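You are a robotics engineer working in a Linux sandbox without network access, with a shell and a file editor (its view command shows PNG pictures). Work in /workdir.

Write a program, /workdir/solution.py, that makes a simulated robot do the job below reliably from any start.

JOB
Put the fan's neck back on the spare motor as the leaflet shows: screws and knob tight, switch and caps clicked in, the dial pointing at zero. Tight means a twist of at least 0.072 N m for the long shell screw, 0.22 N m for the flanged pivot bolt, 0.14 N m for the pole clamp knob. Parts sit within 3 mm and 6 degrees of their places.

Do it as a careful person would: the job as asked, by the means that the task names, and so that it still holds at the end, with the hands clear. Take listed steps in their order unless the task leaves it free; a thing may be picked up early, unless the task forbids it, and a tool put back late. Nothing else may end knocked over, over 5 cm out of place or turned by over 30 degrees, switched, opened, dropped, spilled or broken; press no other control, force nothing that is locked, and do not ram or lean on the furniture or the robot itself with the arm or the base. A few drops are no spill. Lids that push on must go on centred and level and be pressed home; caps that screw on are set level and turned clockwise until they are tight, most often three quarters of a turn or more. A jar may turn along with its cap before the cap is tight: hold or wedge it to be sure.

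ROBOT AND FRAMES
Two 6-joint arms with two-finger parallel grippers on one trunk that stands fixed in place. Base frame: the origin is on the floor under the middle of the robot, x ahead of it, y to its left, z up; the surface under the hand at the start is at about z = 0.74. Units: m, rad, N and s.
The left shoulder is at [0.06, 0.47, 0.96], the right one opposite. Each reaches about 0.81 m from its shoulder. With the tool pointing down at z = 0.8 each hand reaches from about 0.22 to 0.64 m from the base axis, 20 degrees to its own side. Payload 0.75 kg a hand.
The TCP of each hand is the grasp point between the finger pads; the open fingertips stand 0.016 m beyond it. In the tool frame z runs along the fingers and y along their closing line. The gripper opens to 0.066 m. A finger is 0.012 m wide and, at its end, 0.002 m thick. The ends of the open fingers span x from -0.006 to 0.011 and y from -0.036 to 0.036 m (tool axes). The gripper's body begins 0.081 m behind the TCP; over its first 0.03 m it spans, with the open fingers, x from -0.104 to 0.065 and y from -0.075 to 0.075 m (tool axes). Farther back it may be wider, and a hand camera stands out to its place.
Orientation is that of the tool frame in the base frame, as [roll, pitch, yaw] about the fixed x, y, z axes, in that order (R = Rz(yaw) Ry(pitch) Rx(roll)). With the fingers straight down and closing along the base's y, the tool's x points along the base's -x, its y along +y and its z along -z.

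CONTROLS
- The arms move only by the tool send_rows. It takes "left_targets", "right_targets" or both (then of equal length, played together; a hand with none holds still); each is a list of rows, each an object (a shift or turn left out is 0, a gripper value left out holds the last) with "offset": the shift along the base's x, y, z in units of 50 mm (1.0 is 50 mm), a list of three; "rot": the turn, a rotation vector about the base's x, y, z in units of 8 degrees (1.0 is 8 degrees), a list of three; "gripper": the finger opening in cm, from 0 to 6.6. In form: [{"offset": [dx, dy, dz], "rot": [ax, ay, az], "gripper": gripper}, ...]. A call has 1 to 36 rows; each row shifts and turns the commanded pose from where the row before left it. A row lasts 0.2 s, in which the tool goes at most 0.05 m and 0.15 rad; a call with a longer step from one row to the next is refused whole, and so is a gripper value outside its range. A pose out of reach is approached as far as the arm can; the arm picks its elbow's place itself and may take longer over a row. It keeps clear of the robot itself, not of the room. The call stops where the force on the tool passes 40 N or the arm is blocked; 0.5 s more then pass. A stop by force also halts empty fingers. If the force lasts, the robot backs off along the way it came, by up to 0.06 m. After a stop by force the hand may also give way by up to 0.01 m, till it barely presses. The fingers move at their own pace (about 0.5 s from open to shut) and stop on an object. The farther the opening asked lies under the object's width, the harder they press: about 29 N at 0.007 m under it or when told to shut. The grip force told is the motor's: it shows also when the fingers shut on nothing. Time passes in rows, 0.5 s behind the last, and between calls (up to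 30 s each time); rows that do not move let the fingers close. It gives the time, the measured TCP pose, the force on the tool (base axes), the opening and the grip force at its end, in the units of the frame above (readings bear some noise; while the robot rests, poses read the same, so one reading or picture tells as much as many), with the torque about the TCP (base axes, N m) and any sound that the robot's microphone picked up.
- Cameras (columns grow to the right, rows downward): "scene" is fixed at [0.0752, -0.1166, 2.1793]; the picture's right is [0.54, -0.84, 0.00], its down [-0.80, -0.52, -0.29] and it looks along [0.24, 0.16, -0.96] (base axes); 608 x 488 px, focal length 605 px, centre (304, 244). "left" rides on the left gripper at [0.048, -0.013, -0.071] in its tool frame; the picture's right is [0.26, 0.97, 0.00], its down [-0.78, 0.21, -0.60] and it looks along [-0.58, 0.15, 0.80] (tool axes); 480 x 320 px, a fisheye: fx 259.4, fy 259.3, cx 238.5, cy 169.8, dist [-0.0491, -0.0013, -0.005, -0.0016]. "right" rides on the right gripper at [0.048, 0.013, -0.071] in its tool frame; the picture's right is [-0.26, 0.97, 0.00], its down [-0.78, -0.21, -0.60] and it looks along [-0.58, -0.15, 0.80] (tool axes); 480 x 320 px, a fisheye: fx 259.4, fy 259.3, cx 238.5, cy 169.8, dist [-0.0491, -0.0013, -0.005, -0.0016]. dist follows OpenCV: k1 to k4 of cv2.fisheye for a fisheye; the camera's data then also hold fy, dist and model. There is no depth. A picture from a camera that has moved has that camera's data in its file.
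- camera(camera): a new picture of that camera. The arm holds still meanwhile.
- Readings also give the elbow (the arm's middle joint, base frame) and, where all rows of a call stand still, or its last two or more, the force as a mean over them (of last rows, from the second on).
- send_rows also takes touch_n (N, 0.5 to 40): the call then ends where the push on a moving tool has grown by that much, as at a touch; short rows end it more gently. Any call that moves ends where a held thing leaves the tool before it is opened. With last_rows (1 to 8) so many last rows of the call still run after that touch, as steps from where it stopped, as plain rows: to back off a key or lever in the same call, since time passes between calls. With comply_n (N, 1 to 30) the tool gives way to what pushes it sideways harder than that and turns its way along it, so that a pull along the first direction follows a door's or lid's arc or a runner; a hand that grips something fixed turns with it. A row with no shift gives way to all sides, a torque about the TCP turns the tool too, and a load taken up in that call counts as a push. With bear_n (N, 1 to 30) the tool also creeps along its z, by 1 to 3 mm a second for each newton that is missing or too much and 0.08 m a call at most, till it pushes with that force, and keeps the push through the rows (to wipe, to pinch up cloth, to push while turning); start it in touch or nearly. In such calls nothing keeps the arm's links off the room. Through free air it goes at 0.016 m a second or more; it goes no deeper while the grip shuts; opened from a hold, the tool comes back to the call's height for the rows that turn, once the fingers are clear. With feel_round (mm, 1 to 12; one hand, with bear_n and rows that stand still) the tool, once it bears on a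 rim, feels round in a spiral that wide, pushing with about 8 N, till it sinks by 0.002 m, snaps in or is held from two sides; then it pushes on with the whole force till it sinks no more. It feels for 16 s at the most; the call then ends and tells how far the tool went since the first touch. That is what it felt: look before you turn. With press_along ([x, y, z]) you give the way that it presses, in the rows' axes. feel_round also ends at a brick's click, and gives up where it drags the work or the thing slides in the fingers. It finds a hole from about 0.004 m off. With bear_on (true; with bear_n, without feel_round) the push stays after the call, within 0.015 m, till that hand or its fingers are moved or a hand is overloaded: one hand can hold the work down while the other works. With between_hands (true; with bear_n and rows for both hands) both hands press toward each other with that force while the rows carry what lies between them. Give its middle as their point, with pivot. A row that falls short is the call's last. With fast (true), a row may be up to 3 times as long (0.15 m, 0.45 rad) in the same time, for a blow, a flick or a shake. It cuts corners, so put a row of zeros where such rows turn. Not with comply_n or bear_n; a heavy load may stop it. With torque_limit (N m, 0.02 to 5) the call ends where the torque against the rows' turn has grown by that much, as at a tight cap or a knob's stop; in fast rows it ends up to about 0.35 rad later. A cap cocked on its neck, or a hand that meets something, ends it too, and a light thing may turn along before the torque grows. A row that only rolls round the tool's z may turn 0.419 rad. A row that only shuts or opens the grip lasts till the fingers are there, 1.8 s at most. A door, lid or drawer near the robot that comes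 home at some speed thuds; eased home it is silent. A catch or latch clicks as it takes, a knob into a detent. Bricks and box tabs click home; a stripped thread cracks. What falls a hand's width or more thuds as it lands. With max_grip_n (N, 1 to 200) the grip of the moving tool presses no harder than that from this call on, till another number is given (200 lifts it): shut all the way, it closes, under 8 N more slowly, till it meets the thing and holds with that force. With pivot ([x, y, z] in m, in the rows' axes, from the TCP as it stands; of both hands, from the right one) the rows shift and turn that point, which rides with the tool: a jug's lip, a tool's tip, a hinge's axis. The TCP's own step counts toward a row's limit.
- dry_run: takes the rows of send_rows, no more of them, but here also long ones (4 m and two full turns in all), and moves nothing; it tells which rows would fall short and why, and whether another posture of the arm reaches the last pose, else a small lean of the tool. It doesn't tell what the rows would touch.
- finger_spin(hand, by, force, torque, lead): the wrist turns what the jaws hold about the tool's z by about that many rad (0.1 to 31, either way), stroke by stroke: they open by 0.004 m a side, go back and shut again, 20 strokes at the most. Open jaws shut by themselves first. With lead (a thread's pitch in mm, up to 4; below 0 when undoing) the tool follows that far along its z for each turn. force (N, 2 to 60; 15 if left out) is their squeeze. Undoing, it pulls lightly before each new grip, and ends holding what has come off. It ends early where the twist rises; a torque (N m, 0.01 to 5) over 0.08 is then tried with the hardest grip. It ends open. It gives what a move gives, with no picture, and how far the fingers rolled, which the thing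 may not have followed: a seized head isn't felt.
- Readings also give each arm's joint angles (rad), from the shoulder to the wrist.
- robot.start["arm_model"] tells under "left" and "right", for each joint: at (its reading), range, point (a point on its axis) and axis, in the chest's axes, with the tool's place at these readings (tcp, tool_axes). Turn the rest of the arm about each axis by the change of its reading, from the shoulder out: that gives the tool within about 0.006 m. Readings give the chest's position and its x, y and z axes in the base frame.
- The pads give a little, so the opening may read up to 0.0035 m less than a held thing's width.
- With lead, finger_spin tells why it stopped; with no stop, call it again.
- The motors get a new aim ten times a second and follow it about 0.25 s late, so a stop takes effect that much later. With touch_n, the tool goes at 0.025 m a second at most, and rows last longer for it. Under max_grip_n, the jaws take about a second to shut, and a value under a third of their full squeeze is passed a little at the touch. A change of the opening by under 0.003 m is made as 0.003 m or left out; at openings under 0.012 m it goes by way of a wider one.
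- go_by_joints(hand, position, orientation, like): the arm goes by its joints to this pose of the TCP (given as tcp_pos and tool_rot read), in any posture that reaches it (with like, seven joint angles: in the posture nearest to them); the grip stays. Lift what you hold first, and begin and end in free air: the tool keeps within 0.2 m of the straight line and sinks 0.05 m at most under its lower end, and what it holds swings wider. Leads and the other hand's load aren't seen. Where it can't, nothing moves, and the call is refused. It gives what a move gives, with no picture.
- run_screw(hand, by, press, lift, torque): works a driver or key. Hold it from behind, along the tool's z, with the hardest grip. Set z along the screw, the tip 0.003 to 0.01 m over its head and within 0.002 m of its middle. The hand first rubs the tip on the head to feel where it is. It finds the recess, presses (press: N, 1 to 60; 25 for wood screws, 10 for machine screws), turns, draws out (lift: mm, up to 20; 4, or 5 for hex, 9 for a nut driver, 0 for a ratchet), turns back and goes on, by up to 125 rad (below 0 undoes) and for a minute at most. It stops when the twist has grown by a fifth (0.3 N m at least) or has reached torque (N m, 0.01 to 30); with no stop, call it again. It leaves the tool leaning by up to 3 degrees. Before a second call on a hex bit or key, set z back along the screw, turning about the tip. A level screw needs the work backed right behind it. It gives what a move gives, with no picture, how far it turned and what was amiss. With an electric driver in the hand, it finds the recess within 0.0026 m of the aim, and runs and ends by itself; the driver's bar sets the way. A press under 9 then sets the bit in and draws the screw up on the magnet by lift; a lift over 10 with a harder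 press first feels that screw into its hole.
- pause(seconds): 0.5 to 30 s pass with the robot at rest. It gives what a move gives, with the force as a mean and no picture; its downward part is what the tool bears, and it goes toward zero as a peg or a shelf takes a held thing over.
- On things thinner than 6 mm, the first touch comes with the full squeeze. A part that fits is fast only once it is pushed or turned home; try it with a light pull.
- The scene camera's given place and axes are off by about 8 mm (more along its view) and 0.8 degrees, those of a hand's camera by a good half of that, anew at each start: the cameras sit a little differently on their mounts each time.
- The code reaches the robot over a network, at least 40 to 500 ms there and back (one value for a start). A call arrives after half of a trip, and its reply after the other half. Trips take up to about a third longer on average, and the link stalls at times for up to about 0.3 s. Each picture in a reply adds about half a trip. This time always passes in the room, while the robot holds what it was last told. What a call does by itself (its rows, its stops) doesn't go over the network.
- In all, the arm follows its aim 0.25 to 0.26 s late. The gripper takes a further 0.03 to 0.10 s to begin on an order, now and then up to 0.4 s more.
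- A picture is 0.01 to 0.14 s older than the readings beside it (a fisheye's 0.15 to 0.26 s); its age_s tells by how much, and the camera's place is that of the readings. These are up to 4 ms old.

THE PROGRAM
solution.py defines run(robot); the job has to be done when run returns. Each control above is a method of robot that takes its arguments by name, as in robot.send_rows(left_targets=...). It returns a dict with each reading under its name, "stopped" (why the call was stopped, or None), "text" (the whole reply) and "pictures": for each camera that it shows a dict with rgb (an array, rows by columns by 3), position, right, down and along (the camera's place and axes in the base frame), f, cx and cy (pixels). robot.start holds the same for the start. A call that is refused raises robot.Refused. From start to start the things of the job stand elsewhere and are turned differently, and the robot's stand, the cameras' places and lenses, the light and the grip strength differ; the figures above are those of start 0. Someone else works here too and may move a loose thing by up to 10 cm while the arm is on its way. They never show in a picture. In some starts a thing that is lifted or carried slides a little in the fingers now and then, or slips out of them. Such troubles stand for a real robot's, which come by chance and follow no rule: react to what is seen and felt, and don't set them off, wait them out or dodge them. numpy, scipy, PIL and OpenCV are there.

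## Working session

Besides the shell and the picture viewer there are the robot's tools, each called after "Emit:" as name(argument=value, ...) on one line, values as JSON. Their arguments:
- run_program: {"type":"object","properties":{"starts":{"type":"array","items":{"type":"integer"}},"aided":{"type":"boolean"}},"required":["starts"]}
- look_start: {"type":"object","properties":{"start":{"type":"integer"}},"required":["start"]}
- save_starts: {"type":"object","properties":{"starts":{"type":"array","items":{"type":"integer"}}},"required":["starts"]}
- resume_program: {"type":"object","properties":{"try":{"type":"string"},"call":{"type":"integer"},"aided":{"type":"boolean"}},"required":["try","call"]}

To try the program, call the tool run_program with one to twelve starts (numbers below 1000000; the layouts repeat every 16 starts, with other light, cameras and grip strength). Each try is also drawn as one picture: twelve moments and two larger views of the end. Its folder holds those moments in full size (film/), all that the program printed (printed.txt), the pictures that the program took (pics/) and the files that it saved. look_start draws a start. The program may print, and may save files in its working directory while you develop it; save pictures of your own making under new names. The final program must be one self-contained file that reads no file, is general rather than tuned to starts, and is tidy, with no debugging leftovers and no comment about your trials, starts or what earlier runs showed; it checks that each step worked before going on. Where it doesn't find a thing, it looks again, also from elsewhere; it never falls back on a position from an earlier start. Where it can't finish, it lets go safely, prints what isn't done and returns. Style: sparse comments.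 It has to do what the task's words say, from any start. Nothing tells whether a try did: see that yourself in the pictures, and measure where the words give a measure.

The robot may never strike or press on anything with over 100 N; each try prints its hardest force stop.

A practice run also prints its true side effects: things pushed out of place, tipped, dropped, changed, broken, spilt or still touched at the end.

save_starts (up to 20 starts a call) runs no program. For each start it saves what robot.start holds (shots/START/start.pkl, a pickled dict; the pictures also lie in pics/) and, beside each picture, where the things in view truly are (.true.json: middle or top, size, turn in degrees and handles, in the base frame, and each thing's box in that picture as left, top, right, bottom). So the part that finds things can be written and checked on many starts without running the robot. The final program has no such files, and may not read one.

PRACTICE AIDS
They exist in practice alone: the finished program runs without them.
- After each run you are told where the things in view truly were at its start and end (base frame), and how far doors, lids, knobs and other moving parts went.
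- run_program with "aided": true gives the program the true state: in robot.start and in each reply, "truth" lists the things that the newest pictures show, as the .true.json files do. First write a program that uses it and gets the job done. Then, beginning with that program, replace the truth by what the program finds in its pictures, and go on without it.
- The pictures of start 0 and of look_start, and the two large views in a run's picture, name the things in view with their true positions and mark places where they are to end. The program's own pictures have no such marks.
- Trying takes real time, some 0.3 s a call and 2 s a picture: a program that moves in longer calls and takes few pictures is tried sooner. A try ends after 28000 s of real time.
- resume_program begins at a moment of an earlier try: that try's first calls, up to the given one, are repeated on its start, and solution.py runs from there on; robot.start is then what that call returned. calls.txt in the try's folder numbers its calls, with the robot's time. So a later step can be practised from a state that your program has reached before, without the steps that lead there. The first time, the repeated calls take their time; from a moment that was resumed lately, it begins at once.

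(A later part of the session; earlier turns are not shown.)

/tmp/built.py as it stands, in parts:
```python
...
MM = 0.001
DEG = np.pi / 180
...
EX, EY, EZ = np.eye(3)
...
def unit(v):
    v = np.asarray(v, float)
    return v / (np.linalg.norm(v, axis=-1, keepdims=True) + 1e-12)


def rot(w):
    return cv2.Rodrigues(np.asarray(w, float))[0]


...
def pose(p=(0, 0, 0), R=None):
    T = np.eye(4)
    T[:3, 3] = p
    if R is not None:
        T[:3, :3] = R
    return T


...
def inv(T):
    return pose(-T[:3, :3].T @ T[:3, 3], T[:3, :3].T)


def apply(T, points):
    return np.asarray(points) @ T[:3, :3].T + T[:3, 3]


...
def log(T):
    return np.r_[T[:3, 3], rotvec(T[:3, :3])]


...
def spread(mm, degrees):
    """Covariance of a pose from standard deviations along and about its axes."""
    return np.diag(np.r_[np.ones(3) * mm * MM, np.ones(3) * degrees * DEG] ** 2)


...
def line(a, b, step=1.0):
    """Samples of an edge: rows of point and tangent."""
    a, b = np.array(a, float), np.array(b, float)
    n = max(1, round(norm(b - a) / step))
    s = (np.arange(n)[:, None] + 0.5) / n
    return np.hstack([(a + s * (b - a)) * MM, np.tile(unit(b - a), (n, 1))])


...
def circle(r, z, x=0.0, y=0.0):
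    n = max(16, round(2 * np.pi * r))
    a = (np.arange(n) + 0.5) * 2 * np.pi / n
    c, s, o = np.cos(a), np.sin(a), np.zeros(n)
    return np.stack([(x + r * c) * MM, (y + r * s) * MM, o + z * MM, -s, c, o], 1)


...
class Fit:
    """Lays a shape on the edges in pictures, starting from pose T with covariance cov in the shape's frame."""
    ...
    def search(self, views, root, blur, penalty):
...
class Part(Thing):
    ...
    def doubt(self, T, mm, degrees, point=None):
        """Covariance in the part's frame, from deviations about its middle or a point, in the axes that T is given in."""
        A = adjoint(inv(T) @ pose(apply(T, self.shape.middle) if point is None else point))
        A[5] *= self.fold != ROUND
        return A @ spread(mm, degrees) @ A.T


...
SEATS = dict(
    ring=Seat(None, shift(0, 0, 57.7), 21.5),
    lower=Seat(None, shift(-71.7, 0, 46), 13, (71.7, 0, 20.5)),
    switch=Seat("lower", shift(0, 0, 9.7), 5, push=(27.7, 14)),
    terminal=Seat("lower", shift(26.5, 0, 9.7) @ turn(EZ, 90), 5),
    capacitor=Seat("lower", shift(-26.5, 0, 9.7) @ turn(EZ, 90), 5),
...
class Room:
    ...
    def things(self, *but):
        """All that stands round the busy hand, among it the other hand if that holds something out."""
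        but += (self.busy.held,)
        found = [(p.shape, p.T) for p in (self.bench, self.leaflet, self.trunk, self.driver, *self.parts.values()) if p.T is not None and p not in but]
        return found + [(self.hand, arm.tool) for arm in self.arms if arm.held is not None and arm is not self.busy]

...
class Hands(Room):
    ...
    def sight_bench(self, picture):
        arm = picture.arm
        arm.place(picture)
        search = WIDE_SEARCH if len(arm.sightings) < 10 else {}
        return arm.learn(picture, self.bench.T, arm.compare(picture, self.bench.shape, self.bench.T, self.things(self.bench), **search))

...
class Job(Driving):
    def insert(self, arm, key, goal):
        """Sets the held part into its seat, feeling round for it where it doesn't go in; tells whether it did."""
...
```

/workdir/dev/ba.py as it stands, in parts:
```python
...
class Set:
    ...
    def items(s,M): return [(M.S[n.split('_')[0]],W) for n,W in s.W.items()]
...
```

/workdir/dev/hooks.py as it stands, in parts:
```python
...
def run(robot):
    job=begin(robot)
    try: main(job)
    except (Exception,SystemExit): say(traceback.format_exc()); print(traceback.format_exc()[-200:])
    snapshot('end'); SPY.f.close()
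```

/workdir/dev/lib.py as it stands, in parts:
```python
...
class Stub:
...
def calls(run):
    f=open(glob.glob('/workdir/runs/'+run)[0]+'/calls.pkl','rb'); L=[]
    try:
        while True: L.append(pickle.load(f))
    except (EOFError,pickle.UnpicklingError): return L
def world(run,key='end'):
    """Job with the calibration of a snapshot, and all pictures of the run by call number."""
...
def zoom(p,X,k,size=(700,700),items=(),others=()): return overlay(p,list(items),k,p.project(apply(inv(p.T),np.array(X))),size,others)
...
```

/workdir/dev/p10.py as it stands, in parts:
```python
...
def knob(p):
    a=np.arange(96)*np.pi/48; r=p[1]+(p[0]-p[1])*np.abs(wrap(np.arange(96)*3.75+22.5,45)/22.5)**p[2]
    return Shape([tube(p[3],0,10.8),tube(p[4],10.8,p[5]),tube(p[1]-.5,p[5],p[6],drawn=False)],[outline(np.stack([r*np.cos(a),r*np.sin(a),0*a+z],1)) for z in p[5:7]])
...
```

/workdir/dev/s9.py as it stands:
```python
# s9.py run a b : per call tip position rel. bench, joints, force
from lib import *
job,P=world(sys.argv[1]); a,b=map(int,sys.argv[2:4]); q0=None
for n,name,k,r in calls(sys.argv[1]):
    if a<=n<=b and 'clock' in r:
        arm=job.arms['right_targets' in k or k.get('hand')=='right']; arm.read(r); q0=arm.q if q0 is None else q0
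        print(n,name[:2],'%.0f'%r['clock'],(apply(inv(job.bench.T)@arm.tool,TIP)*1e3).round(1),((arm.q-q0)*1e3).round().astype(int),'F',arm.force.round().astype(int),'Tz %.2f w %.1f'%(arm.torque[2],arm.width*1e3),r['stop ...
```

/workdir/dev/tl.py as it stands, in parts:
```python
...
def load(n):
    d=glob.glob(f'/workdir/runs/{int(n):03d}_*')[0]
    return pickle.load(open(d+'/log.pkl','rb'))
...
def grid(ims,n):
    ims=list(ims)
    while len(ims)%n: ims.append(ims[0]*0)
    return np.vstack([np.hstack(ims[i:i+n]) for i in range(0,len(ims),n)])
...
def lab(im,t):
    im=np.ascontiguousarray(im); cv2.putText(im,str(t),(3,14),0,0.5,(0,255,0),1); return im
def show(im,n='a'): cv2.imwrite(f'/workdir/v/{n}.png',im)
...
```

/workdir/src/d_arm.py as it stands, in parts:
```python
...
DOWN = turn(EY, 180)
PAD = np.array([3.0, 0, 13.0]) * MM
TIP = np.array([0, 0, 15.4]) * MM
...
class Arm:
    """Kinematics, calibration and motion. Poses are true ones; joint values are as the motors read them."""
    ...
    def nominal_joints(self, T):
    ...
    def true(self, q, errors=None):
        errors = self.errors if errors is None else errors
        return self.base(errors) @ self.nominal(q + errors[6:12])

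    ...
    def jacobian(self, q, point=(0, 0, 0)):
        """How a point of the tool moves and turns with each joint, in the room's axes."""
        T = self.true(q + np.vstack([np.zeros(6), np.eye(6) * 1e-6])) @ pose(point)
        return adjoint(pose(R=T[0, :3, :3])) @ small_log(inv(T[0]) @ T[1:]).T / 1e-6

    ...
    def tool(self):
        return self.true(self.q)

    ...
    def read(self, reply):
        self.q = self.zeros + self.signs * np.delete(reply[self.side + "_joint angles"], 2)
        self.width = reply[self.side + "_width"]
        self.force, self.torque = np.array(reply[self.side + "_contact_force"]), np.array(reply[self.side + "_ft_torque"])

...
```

```bash
cd /workdir
for s in 69 70 72 75; do tail -2 runs/034_start$s/log.txt | cut -c1-150; done; dmesg 2>/dev/null | tail -3; cat /sys/fs/cgroup/memory.events /sys/fs/cgroup/memory.max 2>/dev/null; for s in 71 73 74 76 78 79 80 93; do echo == $s; grep -h "TROUBLE\|FAILED" runs/034_start$s/log.txt | sed 's/.*Fz-\?[0-9]*;//' | cut -c1-90 | awk '{k=$0; sub(/^[0-9]+ [0-9]+s/,"",k); if(k!=p) print; p=k}' | head -12; done; grep STEP runs/034_start80/log.txt | cut -c1-60
```

```text
28 56s register 0.58 1201 58.1,58.1,58.0,58.0,58.0,57.7,57.6,57.2,57.2,56.9,51.5,51.3,51.0,50.8,50.5,50.0,49.5,49.2,49.0,33.1
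73 137s leaflet 0.49686176
28 54s register 0.58 470 57.8,57.8,57.3,56.9,56.7,56.3,55.7,55.4,54.9,54.1,50.0,49.7,49.2,49.1,48.2,48.2,46.7,29.8,21.3,20.5
73 136s leaflet 0.8063358
28 57s register 0.59 730 59.8,59.4,59.2,59.2,59.1,56.7,56.5,55.9,55.8,55.4,54.5,53.1,53.0,52.9,52.5,48.5,47.7,47.5,45.8,45.8
73 139s leaflet 0.5899813
28 61s register 0.54 511 59.7,59.6,59.4,58.7,58.2,54.3,54.2,54.1,53.9,53.8,53.7,53.4,53.4,52.2,52.1,51.4,51.3,51.2,51.0,50.7
72 148s leaflet 0.58193636
== 71
496 783s TROUBLE the left arm was stopped
1070 1541s FAILED screw2 that lies out of reach
== 73
597 1119s TROUBLE the left arm was stopped
== 74
295 559s TROUBLE the terminal block isn't where it was
413 798s TROUBLE the right arm was stopped
== 76
310 589s TROUBLE there is no way to take the pole sleeve
371 821s FAILED sleeve there is no way to take the pole sleeve
486 1046s TROUBLE the left arm was stopped
1576 2851s TROUBLE the clamp knob doesn't lie as it was set down
1600 2912s TROUBLE the clamp knob isn't where it was
== 78
726 1218s TROUBLE the left arm was stopped
1304 2029s TROUBLE the right arm was stopped
1332 2086s TROUBLE the pivot bolt isn't in the fingers
1416 2247s TROUBLE the left arm was stopped
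== 79
89 179s TROUBLE the tilt ring isn't where it was
365 609s TROUBLE there is no way to take the left shell screw
414 715s FAILED screw1 there is no way to take the left shell screw
== 80
539 915s TROUBLE the left arm was stopped
== 93
432 712s TROUBLE the left arm was stopped
926 1363s FAILED screw2 the screwdriver isn't where it was
73 149s STEP ring real 722 cpu 74
140 249s STEP lower real 814 cpu 78
176 312s STEP switch real 879 cpu 85
240 426s STEP terminal real 978 cpu 90
305 530s STEP capacitor real 1071 cpu 93
363 622s STEP sleeve real 1152 cpu 95
402 688s STEP upper real 1216 cpu 98
436 739s STEP screw1 real 1275 cpu 99
486 808s STEP turn_screw1 real 1357 cpu 101
558 940s STEP screw2 real 1490 cpu 102
607 1009s STEP turn_screw2 real 1568 cpu 104
735 1202s STEP drive_screw1 real 1860 cpu 105
996 1542s STEP drive_screw2 real 2311 cpu 111
1292 1932s STEP washer real 2767 cpu 118
1330 1988s STEP bolt real 2840 cpu 121
1409 2116s STEP turn_bolt real 3012 cpu 134
1484 2245s STEP drive_bolt real 3116 cpu 135
1682 2521s STEP bush real 3434 cpu 140
1890 2790s STEP cap real 3914 cpu 150
1946 2876s STEP knob real 3997 cpu 152
1996 2947s STEP turn_knob real 4073 cpu 156
2047 3013s STEP end real 4203 cpu 157
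```

```bash
cd /workdir; W=150 dev/L 034_start80 "STEP turn_screw1" "STEP washer" "settled\|refine upper\|grasp screwd" | sed 's/ tw / /; s/\[0\.[0-9]*, 0\.[0-9]*, /[/' | cut -d' ' -f1,3-
```

```text
486 STEP turn_screw1 real 1357 cpu 101
497 stroke q5 -2.72 w 8.0 Fz -0 -0.1,-0.9,0.3 -0.01 [0.832] -133.00
503 stroke q5 -2.73 w 7.2 Fz 0 0.3,-0.7,1.9 -0.01 [0.832] -77.00
509 stroke q5 -2.72 w 7.2 Fz 0 -0.0,1.1,1.4 0.03 [0.831] -20.00
518 stroke q5 -2.72 w 8.0 Fz -1 0.6,0.6,0.0 -0.01 [0.83] 37.00
524 stroke q5 -2.71 w 7.2 Fz 0 0.1,1.0,-1.1 0.01 [0.83] 95.00
531 stroke q5 -2.72 w 7.2 Fz -0 0.6,0.6,-0.1 -0.01 [0.829] 151.00
537 stroke q5 -2.72 w 7.2 Fz -0 1.3,-1.2,0.4 -0.01 [0.828] -154.00
538 TEXT stopped in row 1 (left hand): the held thing left the tool; the commanded pose is now the measured one
539 TROUBLE the left arm was stopped
550 stroke q5 -2.72 w 7.2 Fz 0 -0.4,-0.5,-0.6 -0.01 [0.828] -117.00
554 stroke q5 -2.26 w 7.2 Fz 0 0.3,-0.6,-0.0 0.12 [0.829] -144.00 0 10 9 12 12 12
558 RESULT screw1 est-true 0.3,-0.3,-0.8 tilt 0/0 yaw 1/-144.0
558 STEP screw2 real 1490 cpu 102
558 route right shell screw 2.45 right direct tilt 30 slope 0 w 8 open 15
563 refine right shell screw n 97 score 0.40 moved -0.5,0.8,-0.1 0.2,0.1,-0.0 est-true -0.3,0.8,-0.2 tilt 0/0 yaw -0/-90.0
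573 gripped -1.5,-1.7,-2.4 rot -0.7,0.3,0.4 F -5.2,-5.2,4.1 w 8.0 z 56.7
583 grasp right shell screw n 119 score 0.40 moved 0.2,0.4,0.0 1.5,-0.1,0.0 est-true -1.0,-0.7,-0.2 tilt 2/3 yaw -0/-90.0
586 grasp right shell screw n 122 score 0.46 moved -0.1,0.0,0.3 -0.0,-0.2,-0.0 est-true 0.6,-0.6,0.4 tilt 0/2 yaw 46/-44.0
603 inserted -0.3,-0.2,5.3 rot 0.1,-0.3,-0.5 F 3.4,6.6,6.0 w 8.0 z 123.3
607 refine right shell screw n 77 score 0.42 moved -0.1,0.2,5.8 -0.2,-0.1,0.0 est-true 0.6,-1.3,1.3 tilt 0/0 yaw 45/-44.0
607 refine right shell screw n 77 score 0.29 moved -1.7,2.3,3.9 -1.1,10.1,0.2 est-true -0.9,0.8,-0.6 tilt 10/0 yaw 46/-44.0
607 STEP turn_screw2 real 1568 cpu 104
617 stroke q5 -2.72 w 8.0 Fz -0 0.9,0.0,-0.6 -0.01 [0.832] -44.00
623 stroke q5 -2.71 w 7.6 Fz 0 0.7,0.4,0.6 -0.01 [0.832] 13.00
636 stroke q5 -2.71 w 7.2 Fz 0 1.1,0.0,1.3 -0.01 [0.831] 70.00
642 stroke q5 -2.71 w 7.2 Fz 0 0.2,1.3,-0.5 0.01 [0.83] 133.00
650 stroke q5 -2.71 w 7.2 Fz 1 -0.2,1.1,-0.9 -0.01 [0.83] -170.00
656 stroke q5 -2.70 w 7.2 Fz 1 0.2,-0.8,0.8 0.01 [0.829] -103.00
657 TEXT stopped in row 2 (left hand): the held thing left the tool; the commanded pose is now the measured one
658 TROUBLE the left arm was stopped
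671 stroke q5 -2.71 w 7.2 Fz -1 0.1,0.8,-1.4 0.01 [0.829] -122.00
698 TEXT left hand out of reach, approached as far as the arm can: row 1 (row 1: joint 6 at its end (1 is at the shoulder); short by 0.001 m and
698 stroke q5 3.03 w 7.2 Fz -1 0.7,1.4,-1.4 1.63 [0.829] -94.00 0 4 5 3 10 3 6 4 0 12 8 6 8 5 5 12 0 9 8 4 10 6 3 8 3 3 5 163 2
705 stroke q5 -2.71 w 7.6 Fz -0 0.8,-1.4,-0.9 0.01 [0.828] -98.00
731 stroke q5 2.68 w 7.2 Fz -0 1.8,1.3,-1.2 0.14 [0.829] -44.00 0 5 6 9 7 9 5 10 3 3 6 2 7 6 4 3 6 3 6 6 1 10 9 12 8 11 14 10
735 STEP drive_screw1 real 1860 cpu 105
740 refine screwdriver n 258 score 0.66 moved -0.9,0.3,0.5 0.9,-0.4,-0.7 est-true 0.9,-2.7,0.5 tilt 1/86 yaw 11/83.0
743 gripped -0.2,0.5,0.2 rot -0.2,0.0,0.1 F 0.0,0.3,-0.3 w 25.6 z 117.3
760 refine screwdriver n 326 score 0.57 moved 1.1,-2.2,-2.2 -0.4,-0.2,-0.6 est-true 2.5,-4.6,0.1 tilt 1/87 yaw 37/110.0
764 gripped 0.2,0.3,-0.9 rot -0.0,-0.1,0.1 F 1.5,-4.0,-0.3 w 29.6 z 217.1
778 stroke q5 -1.27 w 29.6 Fz 10 1.6,1.6,0.9 -0.01 [0.828] -146.00 0 0 152
788 stroke q5 1.33 w 29.6 Fz 1 2.4,2.5,0.4 0.08 [0.828] 66.00 0 8 8 6 8 9 6 9 8 2 8 1
812 stroke q5 -1.27 w 29.2 Fz 11 0.9,0.2,-2.3 0.01 [0.828] 70.00 0 0 150
821 stroke q5 1.30 w 29.2 Fz 9 0.1,-0.1,-3.6 0.02 [0.828] -26.00 0 4 4 5 3 6 7 4 8 2 4
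842 stroke q5 -1.27 w 29.2 Fz 12 0.2,-0.0,0.1 0.01 [0.828] -23.00 -1 0 149
852 stroke q5 1.44 w 29.2 Fz 8 -1.3,-2.4,-2.4 0.05 [0.827] -109.00 0 6 9 3 7 8 7 4 7 6 5 3
869 stroke q5 -1.27 w 29.2 Fz 10 0.6,1.1,-0.1 -0.02 [0.827] -106.00 5 -1 149
879 stroke q5 1.37 w 29.2 Fz 9 0.2,0.1,-1.9 0.08 [0.827] -150.00 0 11 7 5 2 7 5 7 7 9 8 3
905 stroke q5 -1.27 w 29.2 Fz 11 -2.0,1.4,0.2 0.01 [0.827] -150.00 5 -1 149
915 stroke q5 1.47 w 29.2 Fz 15 -2.1,-1.1,0.3 0.05 [0.827] -159.00 0 4 1 5 5 8 7 4 13 6 5 3
941 stroke q5 -1.27 w 29.2 Fz 12 -1.8,2.7,-0.3 0.01 [0.827] -159.00 7 -1 149
951 stroke q5 1.42 w 29.2 Fz 4 -1.6,-0.0,-2.1 0.03 [0.827] -161.00 0 10 5 11 7 8 4 6 4 3 3 1
979 stroke q5 -1.26 w 29.2 Fz 9 1.2,1.3,-2.1 -0.01 [0.827] -160.00 7 -1 148
985 stroke q5 -0.66 w 29.2 Fz 4 1.5,0.1,-2.7 0.27 [0.827] 179.00 0 17 17 21 18 27 27 24
996 STEP drive_screw2 real 2311 cpu 111
1009 stroke q5 -1.27 w 29.2 Fz 9 -0.7,0.1,0.8 0.03 [0.827] 179.00 7 -1 148
1018 stroke q5 1.21 w 29.2 Fz 4 -4.9,5.0,2.1 0.05 [0.827] 179.00 0 7 2 6 3 5 10 4 8 5 3
1035 stroke q5 -1.27 w 29.2 Fz 8 0.1,-0.5,0.9 0.01 [0.827] -43.00 3 -1 148
1044 stroke q5 1.23 w 29.2 Fz 9 -1.6,1.5,-0.1 0.08 [0.827] -43.00 0 6 3 7 1 7 5 6 8 8 5
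1066 stroke q5 -1.26 w 29.2 Fz 12 0.7,-1.8,0.4 0.01 [0.827] -43.00 4 -1 149
1075 stroke q5 1.24 w 29.2 Fz 17 -0.2,-3.5,-0.3 0.04 [0.827] -43.00 0 5 8 5 3 9 7 4 4 4 6
1094 stroke q5 -1.27 w 29.2 Fz 13 -1.1,1.4,0.6 0.01 [0.827] -42.00 2 -1 148
1103 stroke q5 1.33 w 29.2 Fz 1 -1.9,1.9,0.1 0.07 [0.827] -46.00 0 6 3 3 4 4 9 3 3 7 2
1121 stroke q5 -1.27 w 29.2 Fz 9 -1.8,0.3,0.5 0.01 [0.827] -46.00 1 -1 148
1131 stroke q5 1.45 w 29.2 Fz -2 -3.4,3.3,2.3 0.09 [0.827] -46.00 0 5 8 8 10 3 3 7 6 5 9 3
1149 stroke q5 -1.27 w 29.2 Fz 11 -1.3,-1.8,0.0 0.01 [0.827] -47.00 1 -2 148
1159 stroke q5 1.43 w 29.2 Fz 9 -5.2,-1.9,-3.0 0.04 [0.827] -46.00 0 6 5 5 7 9 8 10 6 3 4 2
1184 stroke q5 -1.26 w 29.2 Fz 12 -0.5,-3.1,-2.3 0.01 [0.827] -45.00 1 -2 148
1193 stroke q5 1.24 w 28.8 Fz 5 -4.6,-2.9,-4.3 0.06 [0.827] -46.00 0 5 5 6 4 8 7 7 6 6 2
1209 stroke q5 -1.27 w 28.8 Fz 8 0.1,-1.7,-0.6 0.01 [0.828] -179.00 2 -4 148
1218 stroke q5 1.24 w 28.8 Fz 5 1.3,-0.3,0.3 0.09 [0.827] -179.00 0 4 6 5 3 7 10 4 6 9 2
1237 stroke q5 -1.27 w 28.8 Fz 14 2.0,0.6,-1.2 0.01 [0.827] -46.00 3 -4 148
1246 stroke q5 0.38 w 28.8 Fz 11 0.4,0.3,-2.5 0.27 [0.827] -66.00 0 8 10 8 6 7 36 18 28 27 26
1263 refine screwdriver n 321 score 0.58 moved -1.2,1.3,0.2 0.3,0.1,0.2 est-true 2.7,-2.9,1.7 tilt 2/86 yaw 37/99.0
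1270 gripped -1.0,0.0,-1.3 rot -0.0,-0.2,0.3 F 0.2,0.7,-0.3 w 25.6 z 177.4
1281 gripped -0.6,0.4,66.9 rot -0.1,-0.1,0.3 F -5.5,0.6,-2.0 w 25.6 z 184.8
1289 inserted -0.9,-0.1,2.4 rot -0.3,-0.1,0.1 F -12.3,-1.0,4.1 w 25.6 z 120.4
1292 refine screwdriver n 258 score 0.66 moved -1.6,3.1,0.8 -0.7,0.0,0.3 est-true 0.1,-2.9,0.8 tilt 1/88 yaw 12/74.0
1292 RESULT screw2 est-true 0.9,-0.3,0.9 tilt 0/0 yaw 0/-66.0
1292 STEP washer real 2767 cpu 118
```

```bash
cd /workdir/dev; export OMP_NUM_THREADS=1 OPENBLAS_NUM_THREADS=1; python s9.py 034_start80 518 539 | cut -c1-100; cd ..; W=130 dev/L 034_start80 "STEP turn_bolt" "STEP bush" "settled\|refine\|grasp screwd\|gripped" | sed 's/ tw / /; s/\[0\.[0-9]*, 0\.[0-9]*, /[/' | cut -d' ' -f1,4-
```

```text
518 se 872 [-71.4  36.  109.3] [0 0 0 0 0 0] F [-5  4 -1] Tz -0.01 w 8.0 
519 se 876 [-71.4  36.  109.3] [   0    0    0    0    0 5289] F [ 5 -5  0] Tz 0.06 w 8.0 
520 se 877 [-71.2  35.8 109.3] [   0    0    0    0   -1 5299] F [-1  1 -1] Tz -0.07 w 16.8 
521 se 881 [-71.9  36.4 108.2] [ 0  0  4  0 -3 84] F [-5  4 -3] Tz -0.05 w 16.8 
522 go 882 [-71.7  36.3 108.7] [ 0  0  2  0 -1 11] F [-2  1 -3] Tz -0.06 w 16.8 
523 go 884 [-71.9  36.4 108.2] [ 0  0  4  0 -3  6] F [ 4 -4  0] Tz 0.11 w 16.8 
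524 se 885 [-71.9  36.4 108.2] [ 0  0  4  0 -3  9] F [ 3 -4  0] Tz 0.09 w 7.2 
525 se 889 [-71.4  36.  108.7] [   0    0    2    0   -3 5296] F [ 4 -2  0] Tz 0.07 w 7.2 
526 se 891 [-72.   35.2 108.7] [  -2    0    2    0   -3 5304] F [-4  3 -2] Tz -0.05 w 17.2 
527 se 895 [-71.7  36.  109.7] [ 0 -2  2 -1 -1 89] F [-5  4 -1] Tz 0.00 w 17.2 
528 go 896 [-70.5  35.3 109.7] [ 0 -2  2  0 -7  6] F [ 3 -2  0] Tz -0.07 w 17.2 
529 go 897 [-71.   35.7 109.2] [ 0 -2  4  0 -7  4] F [ 6 -4  0] Tz 0.04 w 17.2 
530 go 898 [-71.4  36.  109.2] [ 0 -2  4  0 -5  4] F [-6  3 -3] Tz -0.06 w 17.2 
531 se 900 [-71.4  36.  109.2] [ 0 -2  4  0 -5  4] F [ 1 -1  0] Tz 0.03 w 7.2 
532 se 904 [-71.2  35.6 109.2] [   0   -2    4   -1   -7 5296] F [ 2 -2  0] Tz 0.00 w 7.2 
533 se 905 [-70.7  35.2 109.2] [   0   -2    4   -1  -10 5304] F [ 4 -3  1] Tz 0.07 w 17.2 
534 se 909 [-69.8  35.2 109.8] [  0  -2   2   2 -10  86] F [ 0  1 -2] Tz -0.09 w 17.2 
535 go 910 [-71.1  35.  108.6] [  0  -2   6  -3 -12   6] F [ 7 -5  0] Tz -0.06 w 17.2 
536 go 911 [-71.2  34.6 109.6] [  0  -4   6  -5 -12   6] F [ 3 -3  0] Tz 0.04 w 17.2 
537 se 912 [-70.7  34.2 109.6] [  0  -4   6  -5 -15   6] F [ 0 -1  0] Tz 0.00 w 7.2 
538 se 914 [-70.3  33.9 110.2] [  0  -4   4  -5 -14 306] F [ 0 -1 -1] Tz -0.01 w 0.0 stopped in row 
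539 go 915 [-70.6  34.2 110.2] [  0  -4   4  -5 -12 306] F [-3  3 -3] Tz -0.01 w 0.0 
1409 turn_bolt real 3012 cpu 134
1421 q5 -2.72 w 9.2 Fz 0 0.5,0.4,3.6 -0.02 [0.817] -147.00
1427 q5 -2.72 w 9.2 Fz -0 -0.0,0.7,3.0 -0.03 [0.816] -90.00
1434 q5 -2.72 w 8.8 Fz 2 -0.1,-0.3,1.2 -0.02 [0.815] -31.00
1443 q5 -2.72 w 9.6 Fz 0 0.1,1.0,1.5 -0.02 [0.814] 25.00
1449 q5 -2.72 w 9.2 Fz 3 0.3,-0.1,0.9 -0.02 [0.813] 84.00
1455 q5 -2.72 w 9.2 Fz -1 0.3,-0.1,-1.1 -0.02 [0.812] 144.00
1469 q5 -2.72 w 9.6 Fz -1 -0.0,0.7,-2.6 -0.02 [0.811] -160.00
1480 q5 -0.86 w 9.6 Fz -2 0.3,-0.1,-3.2 0.10 [0.811] 95.00 0 8 8 7 13 2 9 13 -1 7 11 10 9
1484 drive_bolt real 3116 cpu 135
1528 q5 -1.28 w 29.2 Fz 14 1.1,1.4,-0.9 -0.02 [0.811] 95.00 0 0 149
1537 q5 1.20 w 29.2 Fz -1 0.6,-0.2,-1.4 0.08 [0.811] -18.00 0 6 6 10 9 8 10 6 9 8 0
1557 q5 -1.28 w 29.2 Fz 9 -1.9,1.9,1.2 -0.01 [0.811] -17.00 -1 1 148
1566 q5 1.35 w 29.2 Fz 12 -3.6,-2.1,1.2 0.04 [0.811] -17.00 0 3 4 1 6 7 4 7 6 4 1
1591 q5 -1.28 w 29.2 Fz 14 0.5,0.6,-1.7 -0.00 [0.811] -17.00 -1 1 148
1601 q5 1.41 w 29.2 Fz 1 0.8,-0.1,-1.5 0.20 [0.811] -118.00 0 8 9 8 9 12 4 9 10 10 20 14
1617 q5 -1.28 w 29.2 Fz 13 0.3,0.2,0.8 -0.00 [0.811] -118.00 -2 1 148
1625 q5 0.25 w 29.2 Fz 4 -0.2,1.7,-2.4 0.46 [0.811] -141.00 0 7 3 8 15 32 31 48 46 47
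1667 1.8,1.2,49.9 rot 0.4,-0.1,-0.4 F -11.4,-0.8,9.0 w 25.6 z 166.3
1679 -0.3,-0.9,1.4 rot -0.4,-0.1,0.2 F -4.3,-0.5,4.1 w 25.6 z 117.9
1682 bolt est-true 0.0,0.0,-0.0 tilt 0/0 yaw -0/-141.0
1682 bush real 3434 cpu 140
```

```bash
cd /workdir/dev; export OMP_NUM_THREADS=1 OPENBLAS_NUM_THREADS=1; cat > j1.py <<'E'
# collects (aim, q before, q after) of all calls of a run
from lib import *
from scipy.spatial.transform import Rotation as Ro
out={}
for d in sorted(glob.glob('/workdir/runs/%s*/state_end.pkl'%sys.argv[1])):
    S=pickle.load(open(d,'rb')); arms=[Arm(Stub(S['start']),s) for s in('left','right')]; T=[None,None]; R=[]; t=0
    for n,name,k,r in calls(d.split('/')[-2]):
        if 'clock' not in r: continue
        i=int('right_targets' in k or k.get('hand')=='right'); a=arms[i]; q0=a.q
        for x in arms: x.read(r)
        if name=='go_by_joints': T[i]=pose(k['position'],Ro.from_euler('xyz',k['orientation']).as_matrix()); m=0
        elif name=='send_rows' and T[i] is not None:
            rows=k[a.side+'_targets']; m=len(rows)
            for row in rows: T[i]=pose(T[i][:3,3]+np.array(row['offset'])*.05,rot(np.array(row['rot'])*8*DEG)@T[i][:3,:3])
        else: continue
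        R.append(np.r_[n,i,m,r['clock']-t,a.nominal_joints(T[i]),q0,a.q,a.force,a.torque,a.width,a.jacobian(a.q).T@np.r_[a.force,a.torque]]); t=r['clock']
    out[int(d.split('start')[-1].split('/')[0])]=np.array(R)
pickle.dump(out,open('/tmp/j_%s.pkl'%sys.argv[1],'wb'))
E
python j1.py 034; cat > j2.py <<'E'
import pickle,numpy as np,cv2,sys
D=pickle.load(open('/tmp/j_%s.pkl'%sys.argv[1],'rb')); cols=[(0,0,255),(0,160,0),(255,0,0),(0,150,255),(200,0,200),(160,160,0),(0,0,0),(120,120,120)]
rows=[]
for arm in(0,1):
  ims=[]
  for j,(lo,hi,ym) in enumerate(((-12,12,8),(-50,20,16),(-25,15,12),(-14,14,10),(-14,14,10),(-14,14,10))):
    im=np.full((300,310,3),255,'u1'); X=lambda x:int((x-lo)/(hi-lo)*300); Y=lambda y:int(150-y/ym*150)
    for x in range(-50,25,5): cv2.line(im,(X(x),0),(X(x),300),(220,220,220) if x else (0,0,0))
    for y in range(-15,20,5): cv2.line(im,(0,Y(y)),(300,Y(y)),(220,220,220))
    for c,(s,R) in zip(cols,D.items()):
        R=R[(R[:,1]==arm)&(R[:,2]==0)&(R[:,24]<7)]
        for x,y in zip((R[:,4+j]-R[:,10+j])*1e3,(R[:,16+j]-R[:,10+j])*1e3+np.random.uniform(-.4,.4,len(R))):
            if abs(x)<99 and abs(y)<99: cv2.circle(im,(X(x),Y(y)),1,c,-1)
    cv2.putText(im,'arm%d q%d'%(arm,j),(3,14),0,.5,0); ims.append(im)
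  rows.append(np.hstack(ims))
cv2.imwrite('/workdir/v/a.png',np.vstack(rows))
E
python j2.py 034
```

```text
(no output)
```

View /workdir/v/a.png

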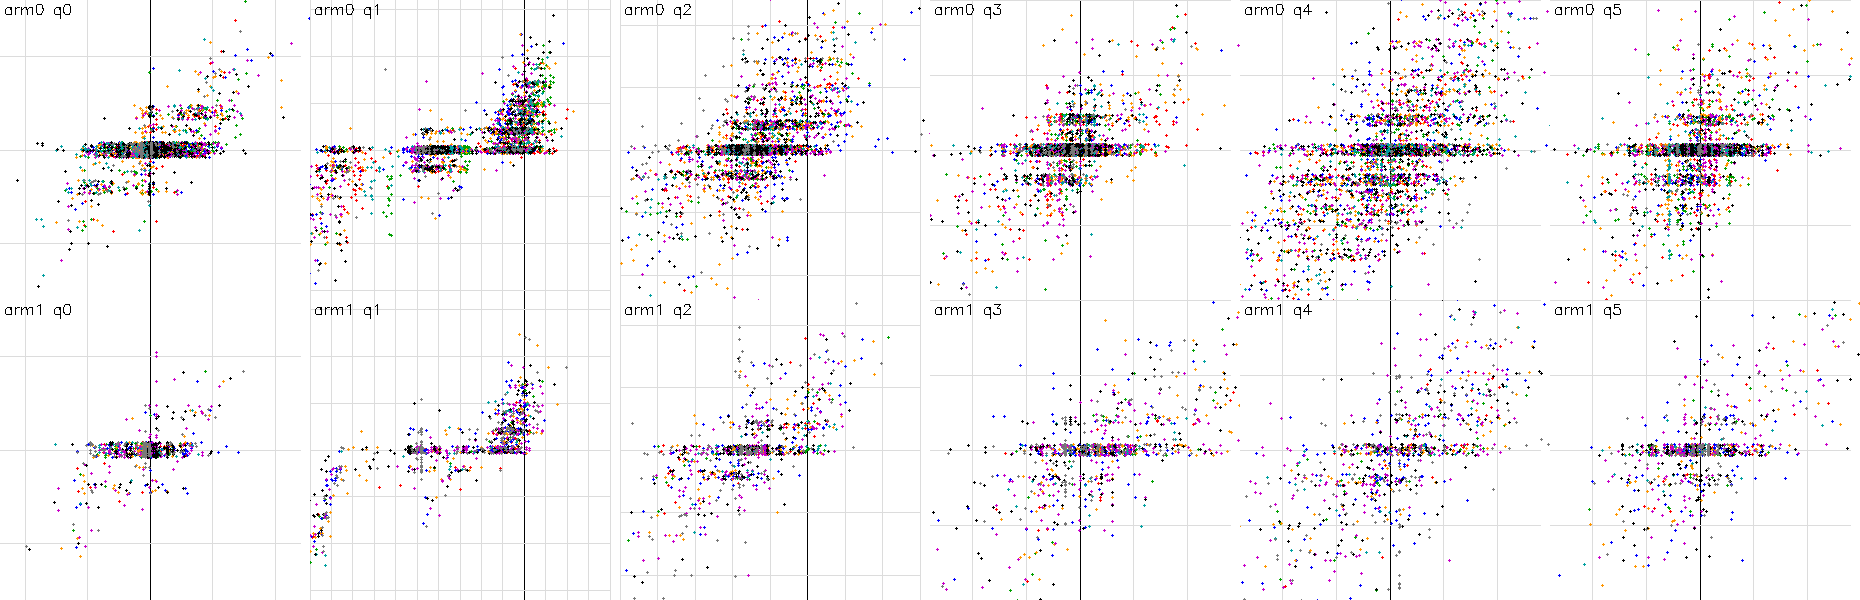

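```bash
cd /workdir/dev; export OMP_NUM_THREADS=1 OPENBLAS_NUM_THREADS=1
cat > /tmp/a.py <<'E'
import sys; sys.path.insert(0,'/workdir/dev')
from lib import *
ims=[]
for run,key,ns in (('034_start80','washer',(772,789,822,986,1045,1247)),):
    job,P=world(run,key); print([n for n in P if 765<n<830])
    for n in ns:
        n=min(P,key=lambda m:abs(m-n)); p=P[n]; tool=p.arm.true(p.q)
        X=apply(tool,np.array([0,0,.15]))
        ims.append(lab(zoom(p,X,9,(520,520)),str(n)))
show(grid(ims,3))
E
python /tmp/a.py
```

```text
[767, 772, 789, 795, 802, 822, 827]
```

View /workdir/v/a.png

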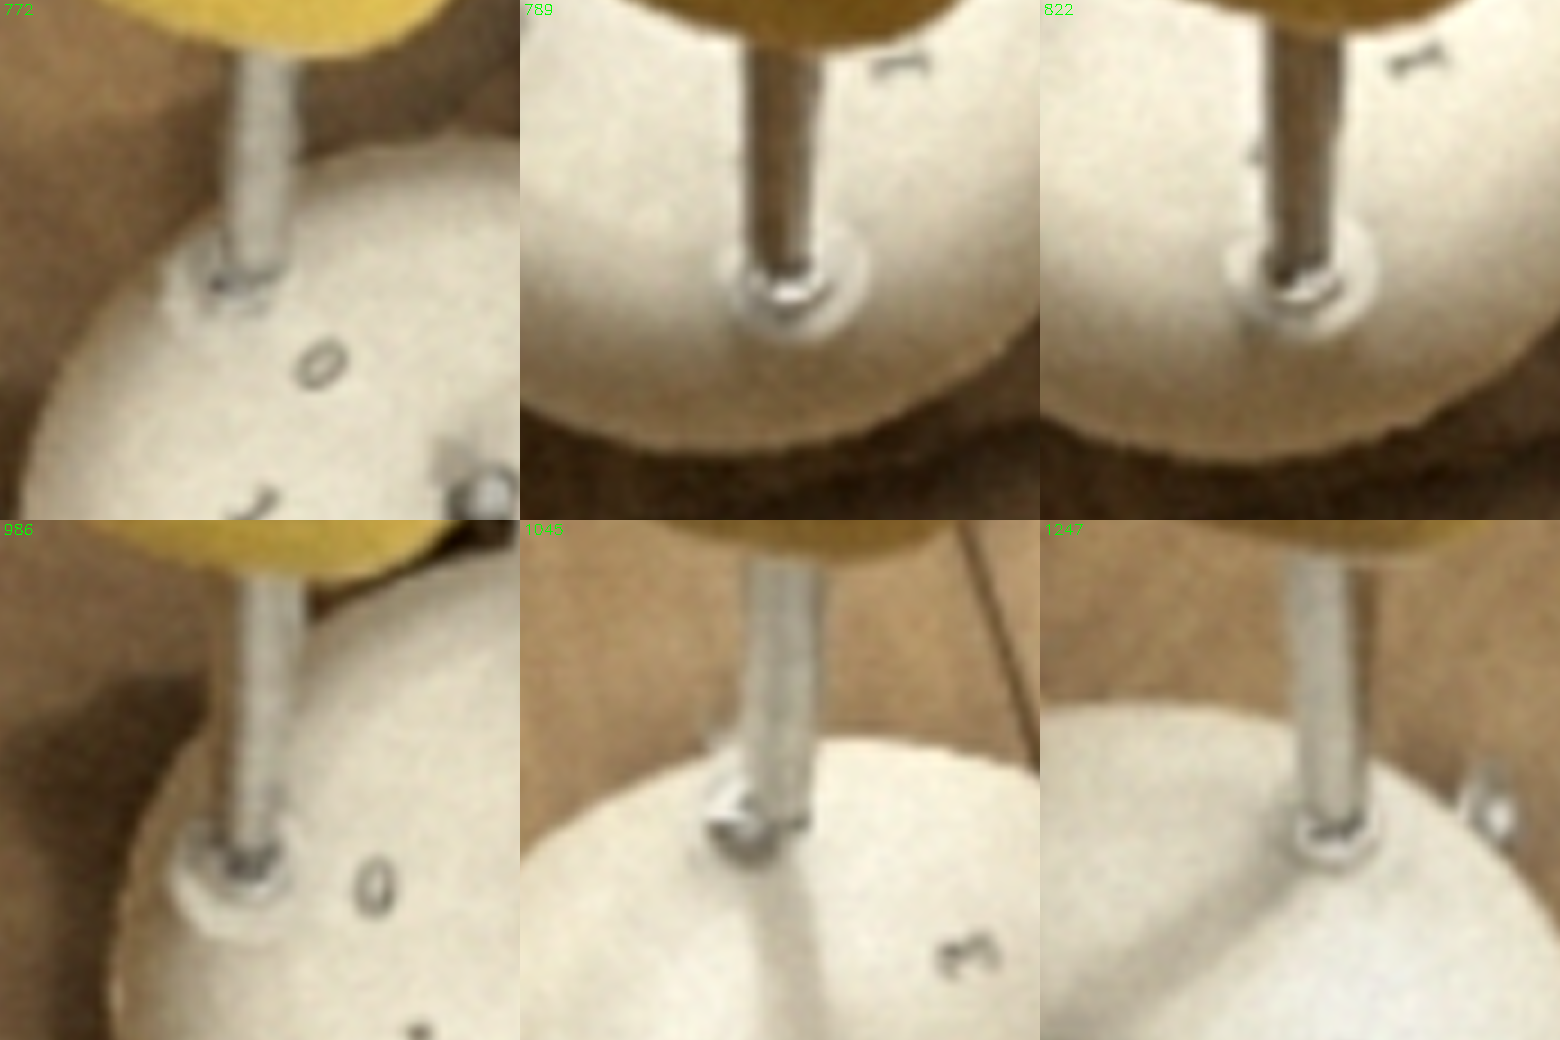

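```bash
cd /workdir/dev; export OMP_NUM_THREADS=1 OPENBLAS_NUM_THREADS=1; cat > d1.py <<'E'
# per driver press: kinematic tip offset vs. offset seen in the picture (tool axes)
from lib import *
def presses(run):
    L=open(f'/workdir/runs/{run}/log.txt').read().split('\n'); key=None; first=None
    for l in L:
        m=re.search(r'STEP (\w+)',l)
        if m: key=m.group(1)[6:] if m.group(1).startswith('drive_') else None
        m=re.search(r'(\d+) \d+s stroke q5 (\S+) w \S+ Fz \S+ (\S+) tw (\S+) \[.*\] (\S+) (.*)',l)
        if m and key:
            v=(int(m[1]),np.array(m[3].split(','),float),float(m[5]),np.array(m[6].split(),float))
            if first is None: first=v
            else: yield key,first,v; first=None
if __name__=='__main__':
  for s in sys.argv[1:]:
    run='034_start'+s; job,P=world(run); arm=job.busy=job.arms[0]; D=job.driver; arm.held=D; U=job.parts['upper']; U0=U.T
    for k in ('washer','bolt','bush','cap','knob','dial'): job.parts[k].T=None
    for key,a,b in presses(run):
        p=P[b[0]+1]; tool=arm.true(p.q); turned=(a[2]-b[2])%360
        if not 15<turned<330: continue
        job.sight_bench(p); tool=arm.true(p.q); U.T=U0
        tip=a[3]*MM; z=unit(TIP-tip); G=pose(tip,rot(np.cross(-EZ,z))@DOWN[:3,:3])
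        f=Fit(D.shape,tool@G,D.doubt(G,(2,.5,2),(2,3,3),PAD),[p],job.things(),(3,2,1)); p.blockers.append((D.shape,inv(p.T)@f.T))
        W=U if key!='bolt' else job.bench; g=Fit(W.shape,W.T,U.doubt(W.T,(2,2,.5),(.2,.2,1)) if W is U else spread((2,2,.5),(.1,.1,.3)),[p],job.things(W),(2,1))
        head=apply(g.T@SEATS[key].T,EZ*SEATS[key].thread.head); R=tool[:3,:3].T
        print(s,key,b[0],'turned %3d'%turned,'land',a[1],'end',b[1],'seen(tool)',(R@(f.T[:3,3]-head)*1e3).round(1),'tip',(apply(inv(tool),f.T[:3,3])*1e3-a[3]).round(1),'work',((g.T-W.T)[:2,3]*1e3).round(1))
E
python d1.py 80 78 76 71 93 | cut -c1-150
```

```text
80 screw1 788 turned 148 land [1.6 1.6 0.9] end [2.4 2.5 0.4] seen(tool) [ 0.3  1.8 -0.6] tip [-0.3  0.4  0.4] work [0.6 2.3]
80 screw1 821 turned  96 land [ 0.9  0.2 -2.3] end [ 0.1 -0.1 -3.6] seen(tool) [-1.7  1.2  2.3] tip [-0.3  0.2 -1. ] work [0.9 0.8]
80 screw1 852 turned  86 land [ 0.2 -0.   0.1] end [-1.3 -2.4 -2.4] seen(tool) [ 0.2 -0.   1.8] tip [ 6.7 -0.6 -0.3] work [1.9 2.3]
80 screw1 879 turned  44 land [ 0.6  1.1 -0.1] end [ 0.2  0.1 -1.9] seen(tool) [-1.8  0.8  1.6] tip [ 0.3  0.4 -0.3] work [1.  1.8]
80 screw1 985 turned  21 land [ 1.2  1.3 -2.1] end [ 1.5  0.1 -2.7] seen(tool) [-2.4  0.7  2.6] tip [-0.   0.4  0.4] work [-0.2  0.3]
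80 screw2 1246 turned  20 land [ 2.   0.6 -1.2] end [ 0.4  0.3 -2.5] seen(tool) [-2.1  0.7  1.8] tip [-0.6 -0.3 -0.2] work [ 0.7 -1.3]
80 bolt 1537 turned 113 land [ 1.1  1.4 -0.9] end [ 0.6 -0.2 -1.4] seen(tool) [-1.6  0.1  1.6] tip [-1.5  0.4 -0.7] work [ 0.3 -0.2]
80 bolt 1601 turned 101 land [ 0.5  0.6 -1.7] end [ 0.8 -0.1 -1.5] seen(tool) [-1.7 -0.1  1.8] tip [-1.6 -0.5  0.1] work [0.6 0.3]
80 bolt 1625 turned  23 land [0.3 0.2 0.8] end [-0.2  1.7 -2.4] seen(tool) [-1.4  0.5  2.4] tip [-3.  -0.8 -0.2] work [-0.5  0.1]
78 screw1 875 turned 106 land [-0.7  1.6  0.6] end [-0.8  1.2 -0.2] seen(tool) [ 0.9 -0.8 -0.4] tip [ 2.4  0.  -0.2] work [0.5 2.4]
78 screw1 943 turned 155 land [ 1.5  2.4 -2.5] end [-0.3  0.2 -3.4] seen(tool) [-1.9  0.   2.5] tip [ 0.2 -0.2 -0.4] work [1.5 2.7]
78 bolt 1672 turned  36 land [ 2.   1.4 -1. ] end [ 0.9  2.4 -2.9] seen(tool) [-1.5  0.7  2.8] tip [-3.1 -1.4 -0.1] work [-0.2  0.3]
76 screw1 765 turned 123 land [ 0.2  1.7 -0.8] end [-0.7  2.5 -1.7] seen(tool) [-0.7  0.5  2. ] tip [ 0.4 -0.1 -0.1] work [1.  4.5]
76 screw1 799 turned 114 land [ 1.2  1.4 -0.9] end [-0.  -1.1 -1.5] seen(tool) [-1.6  0.4  1.7] tip [ 0.4 -0.1 -0.2] work [2.2 3.8]
76 screw1 827 turned  66 land [ 0.3  1.8 -2.4] end [ 2.1 -0.1 -1.6] seen(tool) [-1.7  0.1  2.3] tip [ 0.2 -0.1 -0.1] work [1.7 2.7]
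76 screw2 886 turned  75 land [ 0.3  0.9 -3.2] end [-0.2 -0.4 -2.4] seen(tool) [-2.1 -0.3  2.5] tip [-2.3 -0.4 -0.4] work [0.7 1.2]
76 bolt 1183 turned 138 land [-0.3 -1.4  1.2] end [-0.9 -3.3  0.7] seen(tool) [ 0.6 -1.4 -0.3] tip [ 3.7 -1.5 -0.5] work [ 0.3 -0.4]
76 bolt 1211 turned  83 land [-2.1 -0.1  1.3] end [-0.4  2.8  1.1] seen(tool) [ 2.3 -2.1 -0.6] tip [ 0.1  0.4 -0.4] work [0.8 0.4]
76 bolt 1248 turned  44 land [-1.2  0.3  0.7] end [-0.7  0.   1.1] seen(tool) [ 0.5 -2.1 -0.7] tip [ 1.  -0.7  0.4] work [ 0.9 -0.3]
76 bolt 1277 turned  43 land [-2.4  1.5 -0.1] end [0.5 2.4 0.3] seen(tool) [ 2.9 -0.5 -0.2] tip [0.4 0.6 0.3] work [0.5 0. ]
76 bolt 1362 turned  25 land [ 2.   0.9 -1.2] end [ 2.2 -2.3 -3. ] seen(tool) [-1.3  0.5  3.1] tip [ 1.6 -0.4  0.1] work [-0.2 -0.4]
71 screw1 747 turned  26 land [ 0.7  1.6 -1.7] end [ 0.8  0.1 -2.1] seen(tool) [-3.3  0.7  3. ] tip [-0.6  0.2  0.2] work [-0.5  2.3]
71 screw2 1050 turned  21 land [ 0.1  0.  -1.3] end [-0.7  1.8 -2.4] seen(tool) [-1.  -0.2  1.9] tip [-2.1  0.6 -1.3] work [0.3 0.9]
93 screw1 748 turned  44 land [ 2.1 -0.3  0.1] end [-0.2  0.4 -2. ] seen(tool) [-2.   0.8  2.3] tip [0.4 0.4 0.4] work [-0.6  0.1]
```

```bash
cd /workdir/dev; export OMP_NUM_THREADS=1 OPENBLAS_NUM_THREADS=1; for L in 9 13; do sed -i -E "s/\(0\.8, 0\), \(3, [0-9]+\), \(3, 100\)/(0.8, 0), (3, $L), (3, 100)/" ../src/b_shapes.py; python d1.py 80 78 76 71 93 | python -c "
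import sys,re,numpy as np
A=np.array([re.search(r'seen\(tool\) \[(.*?)\]',l)[1].split() for l in sys.stdin],float); A=A[A[:,2]>1.2]; print($L,len(A),A.mean(0).round(2),A.std(0).round(2))"; done
cat > /tmp/a.py <<'E'
import sys; sys.path.insert(0,'/workdir/dev')
from lib import *
job,P=world('034_start80'); ims=[]
for n in [n for n in P if 744<n<762 or 1258<n<1282]:
    ims.append(lab(np.ascontiguousarray(P[n].rgb[::-1,::-1,::-1]),str(n)))
show(grid(ims[:8],4))
E
python /tmp/a.py
```

```text
9 18 [-1.66  0.39  2.23] [0.71 0.42 0.45]
13 18 [-1.66  0.37  2.24] [0.7  0.41 0.46]
```

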